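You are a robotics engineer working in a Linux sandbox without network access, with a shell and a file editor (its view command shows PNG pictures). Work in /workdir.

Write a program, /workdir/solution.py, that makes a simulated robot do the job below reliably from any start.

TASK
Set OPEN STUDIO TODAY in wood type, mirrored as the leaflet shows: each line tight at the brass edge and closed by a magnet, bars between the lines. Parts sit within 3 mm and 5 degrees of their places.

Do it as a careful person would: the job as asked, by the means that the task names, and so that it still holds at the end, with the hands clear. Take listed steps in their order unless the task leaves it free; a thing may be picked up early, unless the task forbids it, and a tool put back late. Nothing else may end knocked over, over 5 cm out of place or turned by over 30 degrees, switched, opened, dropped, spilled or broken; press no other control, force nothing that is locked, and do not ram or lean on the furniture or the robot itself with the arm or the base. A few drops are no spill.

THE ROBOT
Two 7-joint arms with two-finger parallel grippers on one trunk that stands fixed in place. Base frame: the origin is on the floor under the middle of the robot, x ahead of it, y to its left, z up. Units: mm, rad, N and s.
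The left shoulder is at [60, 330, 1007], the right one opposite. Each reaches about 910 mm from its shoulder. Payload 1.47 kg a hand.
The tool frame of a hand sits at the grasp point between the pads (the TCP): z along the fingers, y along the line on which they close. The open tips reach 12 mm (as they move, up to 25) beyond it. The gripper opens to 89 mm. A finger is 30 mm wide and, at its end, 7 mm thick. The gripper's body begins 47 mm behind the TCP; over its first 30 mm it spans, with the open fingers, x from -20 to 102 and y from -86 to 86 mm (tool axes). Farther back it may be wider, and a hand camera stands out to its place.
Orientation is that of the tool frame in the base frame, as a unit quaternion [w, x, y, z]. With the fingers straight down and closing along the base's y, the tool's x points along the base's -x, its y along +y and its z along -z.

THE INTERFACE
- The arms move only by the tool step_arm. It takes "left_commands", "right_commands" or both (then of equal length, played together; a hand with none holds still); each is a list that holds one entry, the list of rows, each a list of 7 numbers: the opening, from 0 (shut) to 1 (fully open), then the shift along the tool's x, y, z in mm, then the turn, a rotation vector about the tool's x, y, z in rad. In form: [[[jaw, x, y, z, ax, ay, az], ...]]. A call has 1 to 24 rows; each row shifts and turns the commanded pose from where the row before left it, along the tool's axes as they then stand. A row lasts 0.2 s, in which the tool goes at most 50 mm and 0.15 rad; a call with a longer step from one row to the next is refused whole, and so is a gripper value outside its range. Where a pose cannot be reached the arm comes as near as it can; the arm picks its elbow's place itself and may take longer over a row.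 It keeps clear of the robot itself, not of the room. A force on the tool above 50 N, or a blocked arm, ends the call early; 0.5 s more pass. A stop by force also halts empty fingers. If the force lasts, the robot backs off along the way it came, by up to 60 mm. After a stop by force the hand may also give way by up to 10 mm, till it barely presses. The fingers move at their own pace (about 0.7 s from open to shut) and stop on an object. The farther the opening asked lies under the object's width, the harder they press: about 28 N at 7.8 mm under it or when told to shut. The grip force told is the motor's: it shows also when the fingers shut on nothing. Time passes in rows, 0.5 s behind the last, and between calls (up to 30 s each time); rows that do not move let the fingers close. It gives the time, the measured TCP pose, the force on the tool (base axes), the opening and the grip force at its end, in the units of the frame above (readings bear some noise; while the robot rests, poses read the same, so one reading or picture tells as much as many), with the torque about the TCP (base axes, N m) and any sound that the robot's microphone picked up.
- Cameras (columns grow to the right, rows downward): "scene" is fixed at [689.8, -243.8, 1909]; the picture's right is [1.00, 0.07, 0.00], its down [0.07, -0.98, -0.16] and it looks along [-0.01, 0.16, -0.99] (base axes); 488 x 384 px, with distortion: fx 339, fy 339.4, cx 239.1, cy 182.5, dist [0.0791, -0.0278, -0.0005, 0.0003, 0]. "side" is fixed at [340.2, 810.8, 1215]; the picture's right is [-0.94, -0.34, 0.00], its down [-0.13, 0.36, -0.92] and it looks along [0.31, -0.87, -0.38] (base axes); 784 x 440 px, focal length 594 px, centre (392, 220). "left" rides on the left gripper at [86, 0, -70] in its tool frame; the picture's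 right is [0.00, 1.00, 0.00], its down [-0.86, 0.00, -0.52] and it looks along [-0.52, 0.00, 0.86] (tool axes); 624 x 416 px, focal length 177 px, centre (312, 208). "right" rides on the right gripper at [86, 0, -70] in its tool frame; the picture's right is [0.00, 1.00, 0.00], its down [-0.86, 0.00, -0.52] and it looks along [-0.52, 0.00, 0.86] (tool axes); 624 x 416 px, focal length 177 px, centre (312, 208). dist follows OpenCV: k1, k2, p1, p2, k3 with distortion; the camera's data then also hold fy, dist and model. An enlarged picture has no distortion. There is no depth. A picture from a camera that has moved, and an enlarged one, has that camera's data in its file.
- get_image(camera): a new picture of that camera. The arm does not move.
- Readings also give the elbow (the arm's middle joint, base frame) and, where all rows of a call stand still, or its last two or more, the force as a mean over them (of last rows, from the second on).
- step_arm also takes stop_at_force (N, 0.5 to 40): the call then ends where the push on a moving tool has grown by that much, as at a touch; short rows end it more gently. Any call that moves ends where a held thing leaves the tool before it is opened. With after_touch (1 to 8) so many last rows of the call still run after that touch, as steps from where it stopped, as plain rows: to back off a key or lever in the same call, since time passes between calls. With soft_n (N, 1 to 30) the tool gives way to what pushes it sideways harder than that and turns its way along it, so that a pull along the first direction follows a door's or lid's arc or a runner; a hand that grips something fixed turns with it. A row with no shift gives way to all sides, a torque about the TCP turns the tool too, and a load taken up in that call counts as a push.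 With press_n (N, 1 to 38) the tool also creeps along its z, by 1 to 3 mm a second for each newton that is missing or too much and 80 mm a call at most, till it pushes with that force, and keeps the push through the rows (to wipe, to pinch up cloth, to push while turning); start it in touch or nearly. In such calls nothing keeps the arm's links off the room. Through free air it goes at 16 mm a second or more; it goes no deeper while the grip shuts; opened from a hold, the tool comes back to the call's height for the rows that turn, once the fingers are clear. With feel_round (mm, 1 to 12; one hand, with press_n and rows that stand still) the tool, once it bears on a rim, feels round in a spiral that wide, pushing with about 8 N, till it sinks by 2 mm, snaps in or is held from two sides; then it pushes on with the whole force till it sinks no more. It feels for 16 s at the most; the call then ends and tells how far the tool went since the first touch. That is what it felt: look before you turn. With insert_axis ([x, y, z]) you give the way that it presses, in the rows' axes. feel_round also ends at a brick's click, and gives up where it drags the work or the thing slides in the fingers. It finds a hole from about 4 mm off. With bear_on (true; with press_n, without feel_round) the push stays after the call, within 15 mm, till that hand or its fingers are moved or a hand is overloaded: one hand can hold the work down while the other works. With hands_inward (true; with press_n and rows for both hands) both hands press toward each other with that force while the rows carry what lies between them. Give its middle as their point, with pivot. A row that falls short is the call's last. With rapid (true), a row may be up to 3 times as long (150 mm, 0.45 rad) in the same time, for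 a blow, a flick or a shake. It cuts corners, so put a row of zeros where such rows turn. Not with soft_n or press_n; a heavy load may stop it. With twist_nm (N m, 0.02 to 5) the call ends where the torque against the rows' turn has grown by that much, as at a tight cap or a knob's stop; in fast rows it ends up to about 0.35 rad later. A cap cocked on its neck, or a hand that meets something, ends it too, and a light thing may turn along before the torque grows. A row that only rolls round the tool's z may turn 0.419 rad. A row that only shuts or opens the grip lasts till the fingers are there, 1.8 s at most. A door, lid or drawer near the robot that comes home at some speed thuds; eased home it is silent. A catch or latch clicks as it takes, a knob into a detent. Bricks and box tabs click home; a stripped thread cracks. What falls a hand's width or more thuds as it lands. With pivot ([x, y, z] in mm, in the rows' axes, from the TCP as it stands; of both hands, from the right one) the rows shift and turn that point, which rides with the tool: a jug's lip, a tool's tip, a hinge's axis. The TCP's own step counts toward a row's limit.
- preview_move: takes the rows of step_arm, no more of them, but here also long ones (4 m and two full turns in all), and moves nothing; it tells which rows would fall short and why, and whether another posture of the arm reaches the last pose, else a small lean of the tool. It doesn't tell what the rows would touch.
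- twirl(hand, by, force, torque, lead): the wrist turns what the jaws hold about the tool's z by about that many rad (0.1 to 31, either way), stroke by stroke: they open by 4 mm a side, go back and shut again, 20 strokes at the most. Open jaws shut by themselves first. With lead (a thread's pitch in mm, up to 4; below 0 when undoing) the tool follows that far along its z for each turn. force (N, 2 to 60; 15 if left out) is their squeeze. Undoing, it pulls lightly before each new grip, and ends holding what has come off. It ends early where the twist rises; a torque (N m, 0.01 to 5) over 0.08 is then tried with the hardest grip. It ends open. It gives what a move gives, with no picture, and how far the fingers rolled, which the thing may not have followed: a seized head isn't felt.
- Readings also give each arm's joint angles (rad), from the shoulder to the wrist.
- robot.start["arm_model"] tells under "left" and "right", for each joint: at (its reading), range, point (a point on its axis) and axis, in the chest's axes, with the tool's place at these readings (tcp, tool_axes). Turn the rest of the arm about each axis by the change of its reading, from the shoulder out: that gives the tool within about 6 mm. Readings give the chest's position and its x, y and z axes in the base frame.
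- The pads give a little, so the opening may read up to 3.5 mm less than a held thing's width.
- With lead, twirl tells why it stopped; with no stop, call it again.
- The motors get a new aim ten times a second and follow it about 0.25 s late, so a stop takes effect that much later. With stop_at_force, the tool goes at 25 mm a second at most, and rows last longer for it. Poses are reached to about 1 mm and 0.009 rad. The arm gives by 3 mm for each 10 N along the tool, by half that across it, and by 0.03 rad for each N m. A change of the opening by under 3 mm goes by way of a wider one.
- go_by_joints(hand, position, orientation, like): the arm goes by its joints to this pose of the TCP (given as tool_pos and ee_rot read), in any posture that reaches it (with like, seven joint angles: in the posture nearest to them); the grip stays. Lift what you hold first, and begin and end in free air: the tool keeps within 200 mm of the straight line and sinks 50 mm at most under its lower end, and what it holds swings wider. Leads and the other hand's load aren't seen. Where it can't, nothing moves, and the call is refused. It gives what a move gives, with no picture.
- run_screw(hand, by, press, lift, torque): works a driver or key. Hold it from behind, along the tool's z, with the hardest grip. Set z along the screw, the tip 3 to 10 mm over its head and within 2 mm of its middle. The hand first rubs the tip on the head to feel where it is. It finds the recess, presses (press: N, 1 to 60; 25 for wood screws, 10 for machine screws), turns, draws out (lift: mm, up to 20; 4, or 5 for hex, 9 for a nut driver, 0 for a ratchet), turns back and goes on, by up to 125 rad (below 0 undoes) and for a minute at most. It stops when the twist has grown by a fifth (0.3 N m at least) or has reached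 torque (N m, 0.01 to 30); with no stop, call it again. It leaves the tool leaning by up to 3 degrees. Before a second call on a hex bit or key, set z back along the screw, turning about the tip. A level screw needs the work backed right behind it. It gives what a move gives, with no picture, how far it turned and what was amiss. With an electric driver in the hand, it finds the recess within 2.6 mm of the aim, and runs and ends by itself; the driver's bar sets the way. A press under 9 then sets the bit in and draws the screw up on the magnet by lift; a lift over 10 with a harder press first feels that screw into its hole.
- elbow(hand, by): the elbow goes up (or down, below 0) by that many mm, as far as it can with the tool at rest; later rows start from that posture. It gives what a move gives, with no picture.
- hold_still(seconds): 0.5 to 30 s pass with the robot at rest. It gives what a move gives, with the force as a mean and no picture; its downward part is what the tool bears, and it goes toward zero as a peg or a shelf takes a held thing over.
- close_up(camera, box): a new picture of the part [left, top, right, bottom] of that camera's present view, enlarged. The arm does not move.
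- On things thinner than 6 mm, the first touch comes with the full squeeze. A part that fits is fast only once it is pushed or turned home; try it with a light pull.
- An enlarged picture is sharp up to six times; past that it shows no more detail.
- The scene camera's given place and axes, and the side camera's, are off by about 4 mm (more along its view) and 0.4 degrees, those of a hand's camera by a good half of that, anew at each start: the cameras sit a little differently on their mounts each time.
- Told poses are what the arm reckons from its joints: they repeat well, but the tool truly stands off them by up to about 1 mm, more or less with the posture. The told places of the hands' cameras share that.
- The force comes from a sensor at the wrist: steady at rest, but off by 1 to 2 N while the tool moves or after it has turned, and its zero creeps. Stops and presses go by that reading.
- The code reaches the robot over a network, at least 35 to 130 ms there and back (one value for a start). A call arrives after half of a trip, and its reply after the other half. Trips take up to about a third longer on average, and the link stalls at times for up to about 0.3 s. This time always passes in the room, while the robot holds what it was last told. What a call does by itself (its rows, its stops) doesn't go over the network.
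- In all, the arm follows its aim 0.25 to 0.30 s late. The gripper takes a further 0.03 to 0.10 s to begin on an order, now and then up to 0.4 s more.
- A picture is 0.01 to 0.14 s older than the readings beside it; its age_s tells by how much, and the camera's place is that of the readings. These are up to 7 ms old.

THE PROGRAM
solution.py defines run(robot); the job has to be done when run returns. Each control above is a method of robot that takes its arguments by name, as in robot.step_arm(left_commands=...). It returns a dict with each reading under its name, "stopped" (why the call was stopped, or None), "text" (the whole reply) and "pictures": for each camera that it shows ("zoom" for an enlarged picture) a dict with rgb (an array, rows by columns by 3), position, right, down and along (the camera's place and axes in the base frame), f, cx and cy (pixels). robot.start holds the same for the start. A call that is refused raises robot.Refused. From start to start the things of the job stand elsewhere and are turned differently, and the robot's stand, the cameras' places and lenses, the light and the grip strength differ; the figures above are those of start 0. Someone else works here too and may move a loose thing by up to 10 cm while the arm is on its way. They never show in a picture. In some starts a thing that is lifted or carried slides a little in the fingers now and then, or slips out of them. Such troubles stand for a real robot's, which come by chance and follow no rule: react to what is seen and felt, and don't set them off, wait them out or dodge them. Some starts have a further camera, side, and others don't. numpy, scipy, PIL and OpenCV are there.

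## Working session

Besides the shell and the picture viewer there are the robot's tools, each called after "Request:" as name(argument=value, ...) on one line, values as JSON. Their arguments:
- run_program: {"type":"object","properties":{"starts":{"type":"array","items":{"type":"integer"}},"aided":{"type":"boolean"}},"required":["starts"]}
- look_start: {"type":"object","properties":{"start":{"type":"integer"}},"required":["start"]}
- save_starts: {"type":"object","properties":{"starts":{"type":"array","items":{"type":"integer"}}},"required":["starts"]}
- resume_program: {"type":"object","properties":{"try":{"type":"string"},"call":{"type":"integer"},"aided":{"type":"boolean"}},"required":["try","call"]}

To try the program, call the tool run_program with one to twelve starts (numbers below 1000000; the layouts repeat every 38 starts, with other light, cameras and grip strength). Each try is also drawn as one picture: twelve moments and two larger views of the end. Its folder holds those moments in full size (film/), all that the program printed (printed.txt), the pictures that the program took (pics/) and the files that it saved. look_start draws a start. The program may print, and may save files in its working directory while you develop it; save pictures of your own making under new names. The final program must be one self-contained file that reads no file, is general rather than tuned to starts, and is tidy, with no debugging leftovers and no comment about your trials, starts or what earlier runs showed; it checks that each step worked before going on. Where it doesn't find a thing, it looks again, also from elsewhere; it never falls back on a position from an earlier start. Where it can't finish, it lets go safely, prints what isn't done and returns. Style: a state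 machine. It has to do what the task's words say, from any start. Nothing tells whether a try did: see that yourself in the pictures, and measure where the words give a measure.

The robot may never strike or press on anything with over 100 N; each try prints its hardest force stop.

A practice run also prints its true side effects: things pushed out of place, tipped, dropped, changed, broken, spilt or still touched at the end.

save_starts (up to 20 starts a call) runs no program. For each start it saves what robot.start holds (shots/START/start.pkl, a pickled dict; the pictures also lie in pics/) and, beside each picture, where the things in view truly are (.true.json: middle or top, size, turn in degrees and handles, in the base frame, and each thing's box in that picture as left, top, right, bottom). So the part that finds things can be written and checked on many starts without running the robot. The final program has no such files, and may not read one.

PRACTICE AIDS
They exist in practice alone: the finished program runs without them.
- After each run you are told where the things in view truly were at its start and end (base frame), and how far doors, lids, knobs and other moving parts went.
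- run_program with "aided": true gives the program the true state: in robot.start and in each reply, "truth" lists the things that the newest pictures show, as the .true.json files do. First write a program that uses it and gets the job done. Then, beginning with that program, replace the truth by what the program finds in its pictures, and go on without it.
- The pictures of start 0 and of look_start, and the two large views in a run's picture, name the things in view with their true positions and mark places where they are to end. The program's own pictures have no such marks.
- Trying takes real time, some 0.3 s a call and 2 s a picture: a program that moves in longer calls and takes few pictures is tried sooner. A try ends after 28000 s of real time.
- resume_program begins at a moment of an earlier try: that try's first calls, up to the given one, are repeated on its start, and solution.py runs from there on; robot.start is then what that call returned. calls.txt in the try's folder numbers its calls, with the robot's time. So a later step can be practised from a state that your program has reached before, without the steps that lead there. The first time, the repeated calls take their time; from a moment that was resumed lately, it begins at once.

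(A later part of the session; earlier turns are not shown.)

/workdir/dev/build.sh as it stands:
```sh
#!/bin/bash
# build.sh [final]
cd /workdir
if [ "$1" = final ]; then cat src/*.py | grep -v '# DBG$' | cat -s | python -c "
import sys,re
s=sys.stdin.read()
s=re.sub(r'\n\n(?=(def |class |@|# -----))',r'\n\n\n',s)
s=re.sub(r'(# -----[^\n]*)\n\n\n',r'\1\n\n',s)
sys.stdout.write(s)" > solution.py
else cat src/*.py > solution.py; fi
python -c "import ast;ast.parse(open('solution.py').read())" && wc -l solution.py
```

```bash
cd /workdir; rm -rf src_027; cp -r src src_027; dev/build.sh; python dev/unused.py; grep -v "# DBG$" solution.py | awk 'length>120' | head
```

```text
2369 solution.py
unused def run
unused local edges {'view'}
unused local edges {'view'}
unused global run
```

Request:
run_program(starts=[73,74,75,76,77,78,79,80,81,82,83,84])

```text
start 73: the program ran to its end; ended at 917 s after 589 calls; force stops 0; side effects: none; picture: runs/028_start73/film.png
truly, at the start (base frame, mm): spacing bar middle [627.0, -202.0, 764.0], turned 0.0 degrees; spacing bar middle [627.0, 92.0, 764.0], turned 0.0 degrees; letter o block middle [698.0, 227.0, 770.0], turned -52.0 degrees; letter p block middle [545.0, -440.0, 762.0], turned -117.0 degrees; letter e block middle [701.0, 368.0, 762.0], turned -139.0 degrees; letter n block middle [782.0, -105.0, 762.0], turned 145.0 degrees; red block magnet middle [700.0, 315.0, 767.0], turned -163.0 degrees; letter s block middle [604.0, -449.0, 762.0], turned -161.0 degrees; letter t block middle [659.0, 169.0, 770.0], turned 93.0 degrees; letter u block middle [731.0, -440.0, 762.0], turned -44.0 degrees; letter d block middle [644.0, 272.0, 770.0], turned -179.0 degrees; letter i block middle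 [655.0, -292.0, 770.0], turned 101.0 degrees; letter o block middle [569.0, 375.0, 762.0], turned -27.0 degrees; red block magnet middle [699.0, -376.0, 769.0], turned -90.0 degrees; letter t block middle [515.0, 331.0, 762.0], turned -170.0 degrees; letter o block middle [807.0, -217.0, 762.0], turned -121.0 degrees
truly, at the end (base frame, mm): spacing bar middle [657.0, -56.0, 768.0], turned 90.0 degrees; spacing bar middle [598.0, -55.0, 768.0], turned 90.0 degrees; letter o block middle [627.0, -27.0, 774.0], turned 90.0 degrees; letter p block middle [686.0, -110.0, 774.0], turned -90.0 degrees; letter e block middle [686.0, -89.0, 774.0], turned -90.0 degrees; letter n block middle [686.0, -65.0, 774.0], turned -90.0 degrees; red block magnet middle [627.0, -1.0, 773.0], turned 90.0 degrees; letter s block middle [627.0, -137.0, 774.0], turned -90.0 degrees; letter t block middle [627.0, -115.0, 774.0], turned -90.0 degrees; letter u block middle [627.0, -91.0, 774.0], turned -90.0 degrees; letter d block middle [627.0, -65.0, 774.0], turned -90.0 degrees; letter i block middle [627.0, -46.0, 774.0], turned -90.0 degrees; letter o block middle [568.0, -114.0, 774.0], turned 90.0 degrees; red block magnet middle [686.0, -39.0, 773.0], turned 90.0 degrees; letter t block middle [569.0, -138.0, 774.0], turned -90.0 degrees; letter o block middle [686.0, -135.0, 774.0], turned 90.0 degrees
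All three lines are set and closed.

start 74: the program ran to its end; ended at 846 s after 607 calls; force stops 0; side effects: none; picture: runs/028_start74/film.png
truly, at the start (base frame, mm): spacing bar middle [377.0, -252.0, 764.0], turned 0.0 degrees; spacing bar middle [377.0, 42.0, 764.0], turned 0.0 degrees; letter o block middle [404.0, 281.0, 762.0], turned -162.0 degrees; letter p block middle [411.0, -514.0, 762.0], turned -139.0 degrees; letter e block middle [345.0, 268.0, 767.0], turned -46.0 degrees; letter n block middle [463.0, -503.0, 762.0], turned 180.0 degrees; red block magnet middle [460.0, 268.0, 766.0], turned -128.0 degrees; letter s block middle [406.0, -380.0, 770.0], turned -136.0 degrees; letter t block middle [449.0, 98.0, 770.0], turned -90.0 degrees; letter u block middle [543.0, -381.0, 762.0], turned 110.0 degrees; letter d block middle [327.0, 179.0, 770.0], turned 167.0 degrees; letter i block middle [552.0, -105.0, 762.0], turned -176.0 degrees; letter o block middle [299.0, 121.0, 770.0], turned -116.0 degrees; red block magnet middle [449.0, -446.0, 769.0], turned 32.0 degrees; letter t block middle [391.0, 162.0, 770.0], turned 125.0 degrees; letter o block middle [529.0, -224.0, 762.0], turned -8.0 degrees
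truly, at the end (base frame, mm): spacing bar middle [407.0, -105.0, 768.0], turned 90.0 degrees; spacing bar middle [348.0, -106.0, 768.0], turned 90.0 degrees; letter o block middle [319.0, -164.0, 774.0], turned 90.0 degrees; letter p block middle [436.0, -161.0, 774.0], turned -90.0 degrees; letter e block middle [436.0, -139.0, 774.0], turned -90.0 degrees; letter n block middle [436.0, -115.0, 774.0], turned -90.0 degrees; red block magnet middle [378.0, -52.0, 773.0], turned -90.0 degrees; letter s block middle [377.0, -187.0, 774.0], turned -90.0 degrees; letter t block middle [318.0, -188.0, 774.0], turned -90.0 degrees; letter u block middle [378.0, -142.0, 774.0], turned -90.0 degrees; letter d block middle [318.0, -139.0, 774.0], turned -90.0 degrees; letter i block middle [378.0, -97.0, 774.0], turned 90.0 degrees; letter o block middle [377.0, -77.0, 774.0], turned 90.0 degrees; red block magnet middle [436.0, -89.0, 773.0], turned -90.0 degrees; letter t block middle [377.0, -166.0, 774.0], turned -90.0 degrees; letter o block middle [436.0, -185.0, 774.0], turned 90.0 degrees
Trying again for the A of TODAY: the part is not where it was.
All three lines are set and closed.

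start 75: the program ran to its end; ended at 915 s after 608 calls; force stops 0; side effects: none; picture: runs/028_start75/film.png
truly, at the start (base frame, mm): spacing bar middle [627.0, -302.0, 764.0], turned 0.0 degrees; spacing bar middle [627.0, -8.0, 764.0], turned 0.0 degrees; letter o block middle [609.0, 63.0, 770.0], turned 165.0 degrees; letter p block middle [603.0, -529.0, 766.0], turned 131.0 degrees; letter e block middle [643.0, 121.0, 770.0], turned -112.0 degrees; letter n block middle [723.0, -350.0, 770.0], turned -39.0 degrees; red block magnet middle [699.0, 166.0, 769.0], turned -90.0 degrees; letter s block middle [679.0, -552.0, 762.0], turned -129.0 degrees; letter t block middle [546.0, 71.0, 770.0], turned -111.0 degrees; letter u block middle [756.0, -177.0, 765.0], turned -173.0 degrees; letter d block middle [594.0, 173.0, 770.0], turned -121.0 degrees; letter i block middle [624.0, -365.0, 770.0], turned -125.0 degrees; letter o block middle [536.0, 165.0, 770.0], turned 149.0 degrees; red block magnet middle [699.0, -476.0, 769.0], turned -90.0 degrees; letter t block middle [564.0, 240.0, 762.0], turned 141.0 degrees; letter o block middle [795.0, -446.0, 762.0], turned 92.0 degrees
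truly, at the end (base frame, mm): spacing bar middle [657.0, -155.0, 768.0], turned 90.0 degrees; spacing bar middle [598.0, -156.0, 768.0], turned 90.0 degrees; letter o block middle [686.0, -235.0, 774.0], turned -90.0 degrees; letter p block middle [686.0, -211.0, 774.0], turned -90.0 degrees; letter e block middle [686.0, -189.0, 774.0], turned -90.0 degrees; letter n block middle [686.0, -165.0, 774.0], turned 90.0 degrees; red block magnet middle [567.0, -111.0, 773.0], turned 90.0 degrees; letter s block middle [628.0, -237.0, 774.0], turned -90.0 degrees; letter t block middle [627.0, -216.0, 774.0], turned -90.0 degrees; letter u block middle [627.0, -192.0, 774.0], turned -90.0 degrees; letter d block middle [627.0, -166.0, 774.0], turned -90.0 degrees; letter i block middle [627.0, -147.0, 774.0], turned 90.0 degrees; letter o block middle [628.0, -127.0, 774.0], turned -90.0 degrees; red block magnet middle [685.0, -139.0, 773.0], turned 90.0 degrees; letter t block middle [568.0, -238.0, 774.0], turned -90.0 degrees; letter o block middle [569.0, -214.0, 774.0], turned -90.0 degrees
All three lines are set and closed.

start 76: the program ran to its end; ended at 924 s after 607 calls; force stops 0; side effects: none; picture: runs/028_start76/film.png
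truly, at the start (base frame, mm): spacing bar middle [677.0, -252.0, 764.0], turned 0.0 degrees; spacing bar middle [677.0, 42.0, 764.0], turned 0.0 degrees; letter o block middle [691.0, 321.0, 762.0], turned 6.0 degrees; letter p block middle [823.0, -164.0, 762.0], turned -153.0 degrees; letter e block middle [605.0, 98.0, 770.0], turned -90.0 degrees; letter n block middle [650.0, -297.0, 770.0], turned 115.0 degrees; red block magnet middle [761.0, 228.0, 769.0], turned -68.0 degrees; letter s block middle [859.0, -330.0, 762.0], turned -56.0 degrees; letter t block middle [579.0, 150.0, 770.0], turned 23.0 degrees; letter u block middle [844.0, -521.0, 762.0], turned -97.0 degrees; letter d block middle [662.0, 104.0, 770.0], turned 98.0 degrees; letter i block middle [645.0, -501.0, 762.0], turned 101.0 degrees; letter o block middle [583.0, 207.0, 770.0], turned 170.0 degrees; red block magnet middle [749.0, -426.0, 769.0], turned -90.0 degrees; letter t block middle [660.0, 167.0, 770.0], turned 155.0 degrees; letter o block middle [769.0, -358.0, 770.0], turned 32.0 degrees
truly, at the end (base frame, mm): spacing bar middle [648.0, -106.0, 768.0], turned 90.0 degrees; spacing bar middle [707.0, -105.0, 768.0], turned 90.0 degrees; letter o block middle [618.0, -164.0, 774.0], turned -90.0 degrees; letter p block middle [736.0, -160.0, 774.0], turned -90.0 degrees; letter e block middle [736.0, -139.0, 774.0], turned -90.0 degrees; letter n block middle [736.0, -115.0, 774.0], turned -90.0 degrees; red block magnet middle [617.0, -61.0, 773.0], turned -90.0 degrees; letter s block middle [677.0, -187.0, 774.0], turned -90.0 degrees; letter t block middle [677.0, -165.0, 774.0], turned -90.0 degrees; letter u block middle [677.0, -141.0, 774.0], turned -90.0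 degrees; letter d block middle [677.0, -115.0, 774.0], turned -90.0 degrees; letter i block middle [677.0, -96.0, 774.0], turned -90.0 degrees; letter o block middle [677.0, -77.0, 774.0], turned -90.0 degrees; red block magnet middle [677.0, -52.0, 773.0], turned -90.0 degrees; letter t block middle [618.0, -187.0, 774.0], turned -90.0 degrees; letter o block middle [736.0, -185.0, 774.0], turned 90.0 degrees
All three lines are set and closed.

start 77: the program ran to its end; ended at 977 s after 696 calls; force stops 0; side effects: none; picture: runs/028_start77/film.png
truly, at the start (base frame, mm): spacing bar middle [577.0, -302.0, 764.0], turned 0.0 degrees; spacing bar middle [577.0, -8.0, 764.0], turned 0.0 degrees; letter o block middle [577.0, 107.0, 770.0], turned -90.0 degrees; letter p block middle [563.0, -375.0, 770.0], turned -114.0 degrees; letter e block middle [626.0, 243.0, 762.0], turned 62.0 degrees; letter n block middle [709.0, -353.0, 766.0], turned -24.0 degrees; red block magnet middle [649.0, 166.0, 769.0], turned -90.0 degrees; letter s block middle [483.0, -547.0, 762.0], turned -41.0 degrees; letter t block middle [556.0, 227.0, 762.0], turned -72.0 degrees; letter u block middle [759.0, -230.0, 762.0], turned 42.0 degrees; letter d block middle [528.0, 117.0, 770.0], turned -13.0 degrees; letter i block middle [622.0, -590.0, 762.0], turned 170.0 degrees; letter o block middle [644.0, 38.0, 770.0], turned 9.0 degrees; red block magnet middle [649.0, -476.0, 769.0], turned -90.0 degrees; letter t block middle [577.0, 48.0, 770.0], turned -90.0 degrees; letter o block middle [730.0, -170.0, 762.0], turned -70.0 degrees
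truly, at the end (base frame, mm): spacing bar middle [607.0, -156.0, 768.0], turned 90.0 degrees; spacing bar middle [548.0, -155.0, 768.0], turned 90.0 degrees; letter o block middle [577.0, -127.0, 774.0], turned 90.0 degrees; letter p block middle [636.0, -210.0, 774.0], turned -90.0 degrees; letter e block middle [636.0, -189.0, 774.0], turned -90.0 degrees; letter n block middle [636.0, -165.0, 774.0], turned -90.0 degrees; red block magnet middle [517.0, -111.0, 773.0], turned 90.0 degrees; letter s block middle [577.0, -237.0, 774.0], turned -90.0 degrees; letter t block middle [518.0, -238.0, 774.0], turned -90.0 degrees; letter u block middle [577.0, -192.0, 774.0], turned -90.0 degrees; letter d block middle [577.0, -166.0, 774.0], turned -90.0 degrees; letter i block middle [577.0, -147.0, 774.0], turned -90.0 degrees; letter o block middle [636.0, -235.0, 774.0], turned 90.0 degrees; red block magnet middle [636.0, -138.0, 773.0], turned 90.0 degrees; letter t block middle [577.0, -216.0, 774.0], turned -90.0 degrees; letter o block middle [518.0, -214.0, 774.0], turned 90.0 degrees
Trying again for the O of OPEN: the part left the fingers.
Trying again for the magnet of OPEN: the part left the fingers.
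Trying again for the magnet of OPEN: the part left the fingers.
Trying again for the T of STUDIO: the part left the fingers.
Trying again for the O of STUDIO: the part left the fingers.
All three lines are set and closed.

start 78: the program ran to its end; ended at 897 s after 632 calls; force stops 0; side effects: none; picture: runs/028_start78/film.png
truly, at the start (base frame, mm): spacing bar middle [627.0, -202.0, 764.0], turned 0.0 degrees; spacing bar middle [627.0, 92.0, 764.0], turned 0.0 degrees; letter o block middle [627.0, 207.0, 770.0], turned -90.0 degrees; letter p block middle [786.0, -106.0, 762.0], turned 142.0 degrees; letter e block middle [550.0, 197.0, 770.0], turned -179.0 degrees; letter n block middle [783.0, -254.0, 762.0], turned 81.0 degrees; red block magnet middle [699.0, 266.0, 769.0], turned -90.0 degrees; letter s block middle [784.0, -366.0, 762.0], turned 138.0 degrees; letter t block middle [674.0, 387.0, 762.0], turned 48.0 degrees; letter u block middle [617.0, -493.0, 762.0], turned 113.0 degrees; letter d block middle [555.0, 266.0, 770.0], turned -90.0 degrees; letter i block middle [721.0, -443.0, 762.0], turned -74.0 degrees; letter o block middle [576.0, 337.0, 762.0], turned -115.0 degrees; red block magnet middle [713.0, -390.0, 769.0], turned -137.0 degrees; letter t block middle [615.0, 130.0, 770.0], turned 92.0 degrees; letter o block middle [561.0, -285.0, 770.0], turned 45.0 degrees
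truly, at the end (base frame, mm): spacing bar middle [656.0, -55.0, 768.0], turned 90.0 degrees; spacing bar middle [597.0, -55.0, 768.0], turned 90.0 degrees; letter o block middle [626.0, -27.0, 774.0], turned -90.0 degrees; letter p block middle [686.0, -110.0, 774.0], turned -90.0 degrees; letter e block middle [686.0, -89.0, 774.0], turned -90.0 degrees; letter n block middle [685.0, -65.0, 774.0], turned 90.0 degrees; red block magnet middle [627.0, -2.0, 773.0], turned 90.0 degrees; letter s block middle [627.0, -137.0, 774.0], turned -90.0 degrees; letter t block middle [568.0, -138.0, 774.0], turned -90.0 degrees; letter u block middle [627.0, -92.0, 774.0], turned -90.0 degrees; letter d block middle [627.0, -66.0, 774.0], turned -90.0 degrees; letter i block middle [626.0, -47.0, 774.0], turned 90.0 degrees; letter o block middle [568.0, -114.0, 774.0], turned 90.0 degrees; red block magnet middle [686.0, -39.0, 773.0], turned 90.0 degrees; letter t block middle [627.0, -116.0, 774.0], turned -90.0 degrees; letter o block middle [686.0, -135.0, 774.0], turned -90.0 degrees
All three lines are set and closed.

start 79: the program ran to its end; ended at 828 s after 592 calls; force stops 0; side effects: none; picture: runs/028_start79/film.png
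truly, at the start (base frame, mm): spacing bar middle [627.0, -202.0, 764.0], turned 0.0 degrees; spacing bar middle [627.0, 92.0, 764.0], turned 0.0 degrees; letter o block middle [555.0, 350.0, 762.0], turned -102.0 degrees; letter p block middle [803.0, -206.0, 762.0], turned 131.0 degrees; letter e block middle [555.0, 148.0, 770.0], turned -90.0 degrees; letter n block middle [535.0, -390.0, 770.0], turned 27.0 degrees; red block magnet middle [714.0, 385.0, 761.0], turned -24.0 degrees; letter s block middle [683.0, -473.0, 762.0], turned -107.0 degrees; letter t block middle [618.0, 218.0, 770.0], turned 114.0 degrees; letter u block middle [553.0, -318.0, 770.0], turned -76.0 degrees; letter d block middle [644.0, 282.0, 770.0], turned -69.0 degrees; letter i block middle [624.0, -324.0, 770.0], turned 55.0 degrees; letter o block middle [555.0, 207.0, 770.0], turned -90.0 degrees; red block magnet middle [689.0, -371.0, 769.0], turned 141.0 degrees; letter t block middle [635.0, 132.0, 770.0], turned 92.0 degrees; letter o block middle [617.0, -500.0, 762.0], turned -172.0 degrees
truly, at the end (base frame, mm): spacing bar middle [657.0, -56.0, 768.0], turned 90.0 degrees; spacing bar middle [598.0, -55.0, 768.0], turned 90.0 degrees; letter o block middle [627.0, -27.0, 774.0], turned 90.0 degrees; letter p block middle [686.0, -111.0, 774.0], turned -90.0 degrees; letter e block middle [686.0, -89.0, 774.0], turned -90.0 degrees; letter n block middle [686.0, -65.0, 774.0], turned -90.0 degrees; red block magnet middle [570.0, -11.0, 773.0], turned -90.0 degrees; letter s block middle [627.0, -137.0, 774.0], turned -90.0 degrees; letter t block middle [568.0, -138.0, 774.0], turned -90.0 degrees; letter u block middle [628.0, -92.0, 774.0], turned -90.0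 degrees; letter d block middle [627.0, -66.0, 774.0], turned -90.0 degrees; letter i block middle [627.0, -47.0, 774.0], turned 90.0 degrees; letter o block middle [569.0, -114.0, 774.0], turned 90.0 degrees; red block magnet middle [686.0, -39.0, 773.0], turned -90.0 degrees; letter t block middle [628.0, -116.0, 774.0], turned -90.0 degrees; letter o block middle [686.0, -135.0, 774.0], turned 90.0 degrees
Trying again for the A of TODAY: the part is not where it was.
All three lines are set and closed.

start 80: the program ran to its end; ended at 858 s after 606 calls; force stops 0; side effects: none; picture: runs/028_start80/film.png
truly, at the start (base frame, mm): spacing bar middle [627.0, -252.0, 764.0], turned 0.0 degrees; spacing bar middle [627.0, 42.0, 764.0], turned 0.0 degrees; letter o block middle [696.0, 82.0, 770.0], turned 107.0 degrees; letter p block middle [611.0, -326.0, 770.0], turned -108.0 degrees; letter e block middle [555.0, 98.0, 770.0], turned -90.0 degrees; letter n block middle [590.0, -551.0, 762.0], turned -41.0 degrees; red block magnet middle [699.0, 216.0, 769.0], turned -90.0 degrees; letter s block middle [801.0, -282.0, 762.0], turned -72.0 degrees; letter t block middle [637.0, 289.0, 762.0], turned -2.0 degrees; letter u block middle [555.0, -308.0, 770.0], turned -90.0 degrees; letter d block middle [685.0, 267.0, 767.0], turned -10.0 degrees; letter i block middle [786.0, -209.0, 762.0], turned -122.0 degrees; letter o block middle [555.0, 157.0, 770.0], turned -90.0 degrees; red block magnet middle [699.0, -426.0, 769.0], turned -90.0 degrees; letter t block middle [787.0, -156.0, 762.0], turned -4.0 degrees; letter o block middle [677.0, -530.0, 762.0], turned 177.0 degrees
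truly, at the end (base frame, mm): spacing bar middle [657.0, -105.0, 768.0], turned 90.0 degrees; spacing bar middle [598.0, -105.0, 768.0], turned 90.0 degrees; letter o block middle [569.0, -164.0, 774.0], turned 90.0 degrees; letter p block middle [686.0, -161.0, 774.0], turned -90.0 degrees; letter e block middle [686.0, -139.0, 774.0], turned -90.0 degrees; letter n block middle [686.0, -115.0, 774.0], turned 90.0 degrees; red block magnet middle [628.0, -52.0, 773.0], turned 90.0 degrees; letter s block middle [627.0, -187.0, 774.0], turned -90.0 degrees; letter t block middle [627.0, -166.0, 774.0], turned -90.0 degrees; letter u block middle [627.0, -142.0, 774.0], turned -90.0 degrees; letter d block middle [568.0, -139.0, 774.0], turned -90.0 degrees; letter i block middle [627.0, -97.0, 774.0], turned 90.0 degrees; letter o block middle [627.0, -77.0, 774.0], turned 90.0 degrees; red block magnet middle [685.0, -89.0, 773.0], turned 90.0 degrees; letter t block middle [568.0, -188.0, 774.0], turned -90.0 degrees; letter o block middle [686.0, -185.0, 774.0], turned 90.0 degrees
Trying again for the P of OPEN: the part left the fingers.
All three lines are set and closed.

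start 81: the program ran to its end; ended at 881 s after 606 calls; force stops 0; side effects: none; picture: runs/028_start81/film.png
truly, at the start (base frame, mm): spacing bar middle [627.0, -102.0, 764.0], turned 0.0 degrees; spacing bar middle [627.0, 192.0, 764.0], turned 0.0 degrees; letter o block middle [627.0, 307.0, 770.0], turned -90.0 degrees; letter p block middle [746.0, -348.0, 762.0], turned 84.0 degrees; letter e block middle [570.0, 358.0, 770.0], turned -74.0 degrees; letter n block middle [550.0, -332.0, 766.0], turned -119.0 degrees; red block magnet middle [699.0, 366.0, 769.0], turned -90.0 degrees; letter s block middle [800.0, -68.0, 762.0], turned 109.0 degrees; letter t block middle [714.0, 308.0, 770.0], turned 20.0 degrees; letter u block middle [568.0, -205.0, 770.0], turned -113.0 degrees; letter d block middle [693.0, 437.0, 762.0], turned -78.0 degrees; letter i block middle [674.0, -341.0, 762.0], turned -24.0 degrees; letter o block middle [555.0, 307.0, 770.0], turned -90.0 degrees; red block magnet middle [699.0, -276.0, 769.0], turned -90.0 degrees; letter t block middle [541.0, 424.0, 766.0], turned 38.0 degrees; letter o block middle [622.0, -353.0, 762.0], turned -16.0 degrees
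truly, at the end (base frame, mm): spacing bar middle [657.0, 45.0, 768.0], turned 90.0 degrees; spacing bar middle [598.0, 45.0, 768.0], turned 90.0 degrees; letter o block middle [627.0, 73.0, 774.0], turned 90.0 degrees; letter p block middle [686.0, -10.0, 774.0], turned -90.0 degrees; letter e block middle [686.0, 11.0, 774.0], turned -90.0 degrees; letter n block middle [686.0, 35.0, 774.0], turned 90.0 degrees; red block magnet middle [686.0, 61.0, 773.0], turned 90.0 degrees; letter s block middle [627.0, -37.0, 774.0], turned -90.0 degrees; letter t block middle [569.0, -38.0, 774.0], turned -90.0 degrees; letter u block middle [628.0, 9.0, 774.0], turned -90.0 degrees; letter d block middle [628.0, 35.0, 774.0], turned -90.0 degrees; letter i block middle [627.0, 54.0, 774.0], turned 90.0 degrees; letter o block middle [568.0, -14.0, 774.0], turned 90.0 degrees; red block magnet middle [626.0, 98.0, 773.0], turned 90.0 degrees; letter t block middle [627.0, -15.0, 774.0], turned -90.0 degrees; letter o block middle [686.0, -35.0, 774.0], turned 90.0 degrees
All three lines are set and closed.

start 82: the program ran to its end; ended at 866 s after 588 calls; force stops 0; side effects: none; picture: runs/028_start82/film.png
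truly, at the start (base frame, mm): spacing bar middle [577.0, -202.0, 764.0], turned 0.0 degrees; spacing bar middle [577.0, 92.0, 764.0], turned 0.0 degrees; letter o block middle [498.0, 144.0, 770.0], turned -147.0 degrees; letter p block middle [732.0, -129.0, 762.0], turned 51.0 degrees; letter e block middle [473.0, 288.0, 770.0], turned -111.0 degrees; letter n block middle [740.0, -59.0, 762.0], turned 55.0 degrees; red block magnet middle [649.0, 266.0, 769.0], turned -90.0 degrees; letter s block middle [557.0, -438.0, 762.0], turned -45.0 degrees; letter t block middle [493.0, 344.0, 762.0], turned 90.0 degrees; letter u block middle [507.0, -354.0, 770.0], turned 96.0 degrees; letter d block middle [553.0, 356.0, 762.0], turned 19.0 degrees; letter i block middle [617.0, -271.0, 770.0], turned -49.0 degrees; letter o block middle [526.0, 261.0, 770.0], turned 170.0 degrees; red block magnet middle [649.0, -376.0, 769.0], turned -90.0 degrees; letter t block middle [636.0, 342.0, 762.0], turned -167.0 degrees; letter o block middle [678.0, -449.0, 762.0], turned -94.0 degrees
truly, at the end (base frame, mm): spacing bar middle [607.0, -56.0, 768.0], turned 90.0 degrees; spacing bar middle [548.0, -55.0, 768.0], turned 90.0 degrees; letter o block middle [577.0, -27.0, 774.0], turned 90.0 degrees; letter p block middle [636.0, -110.0, 774.0], turned -90.0 degrees; letter e block middle [636.0, -89.0, 774.0], turned -90.0 degrees; letter n block middle [636.0, -65.0, 774.0], turned -90.0 degrees; red block magnet middle [576.0, -2.0, 773.0], turned 90.0 degrees; letter s block middle [577.0, -137.0, 774.0], turned -90.0 degrees; letter t block middle [577.0, -116.0, 774.0], turned -90.0 degrees; letter u block middle [577.0, -92.0, 774.0], turned -90.0 degrees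; letter d block middle [519.0, -89.0, 774.0], turned -90.0 degrees; letter i block middle [577.0, -47.0, 774.0], turned 90.0 degrees; letter o block middle [519.0, -114.0, 774.0], turned -90.0 degrees; red block magnet middle [634.0, -39.0, 773.0], turned 90.0 degrees; letter t block middle [518.0, -138.0, 774.0], turned -90.0 degrees; letter o block middle [636.0, -135.0, 774.0], turned 90.0 degrees
All three lines are set and closed.

start 83: the program ran to its end; ended at 858 s after 607 calls; force stops 0; side effects: none; picture: runs/028_start83/film.png
truly, at the start (base frame, mm): spacing bar middle [677.0, -202.0, 764.0], turned 0.0 degrees; spacing bar middle [677.0, 92.0, 764.0], turned 0.0 degrees; letter o block middle [655.0, 342.0, 762.0], turned 98.0 degrees; letter p block middle [660.0, -323.0, 770.0], turned 12.0 degrees; letter e block middle [605.0, 148.0, 770.0], turned -90.0 degrees; letter n block middle [708.0, -509.0, 762.0], turned -151.0 degrees; red block magnet middle [749.0, 266.0, 769.0], turned -90.0 degrees; letter s block middle [850.0, -147.0, 762.0], turned -26.0 degrees; letter t block middle [707.0, 135.0, 770.0], turned -15.0 degrees; letter u block middle [703.0, -448.0, 762.0], turned 86.0 degrees; letter d block middle [582.0, 229.0, 770.0], turned -65.0 degrees; letter i block middle [664.0, -259.0, 770.0], turned -51.0 degrees; letter o block middle [659.0, 250.0, 770.0], turned -101.0 degrees; red block magnet middle [749.0, -376.0, 769.0], turned -90.0 degrees; letter t block middle [661.0, 159.0, 770.0], turned -162.0 degrees; letter o block middle [713.0, -318.0, 770.0], turned -150.0 degrees
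truly, at the end (base frame, mm): spacing bar middle [706.0, -55.0, 768.0], turned 90.0 degrees; spacing bar middle [648.0, -56.0, 768.0], turned -90.0 degrees; letter o block middle [677.0, -27.0, 774.0], turned -90.0 degrees; letter p block middle [736.0, -110.0, 774.0], turned -90.0 degrees; letter e block middle [736.0, -89.0, 774.0], turned -90.0 degrees; letter n block middle [736.0, -65.0, 774.0], turned -90.0 degrees; red block magnet middle [677.0, -2.0, 773.0], turned -90.0 degrees; letter s block middle [677.0, -137.0, 774.0], turned -90.0 degrees; letter t block middle [677.0, -115.0, 774.0], turned -90.0 degrees; letter u block middle [677.0, -91.0, 774.0], turned -90.0 degrees; letter d block middle [677.0, -65.0, 774.0], turned -90.0 degrees; letter i block middle [677.0, -46.0, 774.0], turned 90.0 degrees; letter o block middle [618.0, -114.0, 774.0], turned 90.0 degrees; red block magnet middle [617.0, -11.0, 773.0], turned -90.0 degrees; letter t block middle [619.0, -138.0, 774.0], turned -90.0 degrees; letter o block middle [736.0, -135.0, 774.0], turned 90.0 degrees
Trying again for a bar: the part left the fingers.
Trying again for the O of STUDIO: the part is not where it was.
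All three lines are set and closed.

start 84: the program ran to its end; ended at 849 s after 598 calls; force stops 0; side effects: none; picture: runs/028_start84/film.png
truly, at the start (base frame, mm): spacing bar middle [527.0, -252.0, 764.0], turned 0.0 degrees; spacing bar middle [527.0, 42.0, 764.0], turned 0.0 degrees; letter o block middle [458.0, 186.0, 770.0], turned -93.0 degrees; letter p block middle [600.0, -319.0, 770.0], turned 39.0 degrees; letter e block middle [484.0, 147.0, 770.0], turned -87.0 degrees; letter n block middle [549.0, -531.0, 762.0], turned -128.0 degrees; red block magnet middle [525.0, 331.0, 761.0], turned 62.0 degrees; letter s block middle [668.0, -314.0, 762.0], turned 34.0 degrees; letter t block middle [599.0, 98.0, 770.0], turned -90.0 degrees; letter u block middle [615.0, -384.0, 770.0], turned -137.0 degrees; letter d block middle [464.0, 317.0, 762.0], turned 37.0 degrees; letter i block middle [695.0, -122.0, 762.0], turned -120.0 degrees; letter o block middle [600.0, 213.0, 770.0], turned -32.0 degrees; red block magnet middle [585.0, -438.0, 769.0], turned 99.0 degrees; letter t block middle [542.0, 128.0, 770.0], turned -160.0 degrees; letter o block middle [475.0, -364.0, 770.0], turned 8.0 degrees
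truly, at the end (base frame, mm): spacing bar middle [557.0, -105.0, 768.0], turned 90.0 degrees; spacing bar middle [498.0, -105.0, 768.0], turned 90.0 degrees; letter o block middle [528.0, -77.0, 774.0], turned 90.0 degrees; letter p block middle [586.0, -161.0, 774.0], turned -90.0 degrees; letter e block middle [586.0, -139.0, 774.0], turned -90.0 degrees; letter n block middle [586.0, -115.0, 774.0], turned 90.0 degrees; red block magnet middle [527.0, -52.0, 773.0], turned -90.0 degrees; letter s block middle [527.0, -187.0, 774.0], turned -90.0 degrees; letter t block middle [468.0, -188.0, 774.0], turned -90.0 degrees; letter u block middle [527.0, -142.0, 774.0], turned -90.0 degrees; letter d block middle [468.0, -139.0, 774.0], turned -90.0 degrees; letter i block middle [527.0, -97.0, 774.0], turned 90.0 degrees; letter o block middle [468.0, -164.0, 774.0], turned -90.0 degrees; red block magnet middle [468.0, -61.0, 773.0], turned -90.0 degrees; letter t block middle [527.0, -166.0, 774.0], turned -90.0 degrees; letter o block middle [586.0, -185.0, 774.0], turned -90.0 degrees
Trying again for the magnet of OPEN: the part left the fingers.
All three lines are set and closed.
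```

```bash
cd /workdir; for k in 73 74 75 76 77 78 79 80 81 82 83 84; do echo "== $k"; grep -h "halt\|no plan\|refused\|nothing\|dragged\|measured.*False" runs/028_start$k/log.txt | cut -c1-150 | head -14; done
```

```text
== 73
== 74
== 75
== 76
== 77
135  254   halt: stopped in row 10 (right hand): the held thing left the tool; the commanded pose is now the measured one [  2.9 137.8  -5.6] 53.0 [-0
250  412   halt: stopped in row 2 (right hand): the held thing left the tool; the commanded pose is now the measured one [ 0.2  0.  -0.5] 0.2 [-0.981,
278  448   halt: stopped in row 3 (right hand): the held thing left the tool; the commanded pose is now the measured one [ 0.7 -0.1 -0.2] 0.3 [-0.984,
355  560   halt: stopped in row 10 (right hand): the held thing left the tool; the commanded pose is now the measured one [ 0.7 15.4  9. ] 0.4 [-0.82,
474  756   halt: stopped in row 19 (right hand): the held thing left the tool; the commanded pose is now the measured one [ 0.7 53.5  0.4] 45.4 [-0.33
== 78
== 79
== 80
154  287   halt: stopped in row 14 (right hand): the held thing left the tool; the commanded pose is now the measured one [ -3.6 -14.3  -3.5] 25.8 [-0
== 81
72  147   nothing wood [151. -38.   6.] 1 
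== 82
== 83
114  223   halt: stopped in row 2 (left hand): the held thing left the tool; the commanded pose is now the measured one [ 0.2  0.  -0.2] 0.4 [-0.288, 
== 84
227  396   halt: stopped in row 18 (right hand): the held thing left the tool; the commanded pose is now the measured one [   0.4 -118.8   -0.9] 56.0 
```

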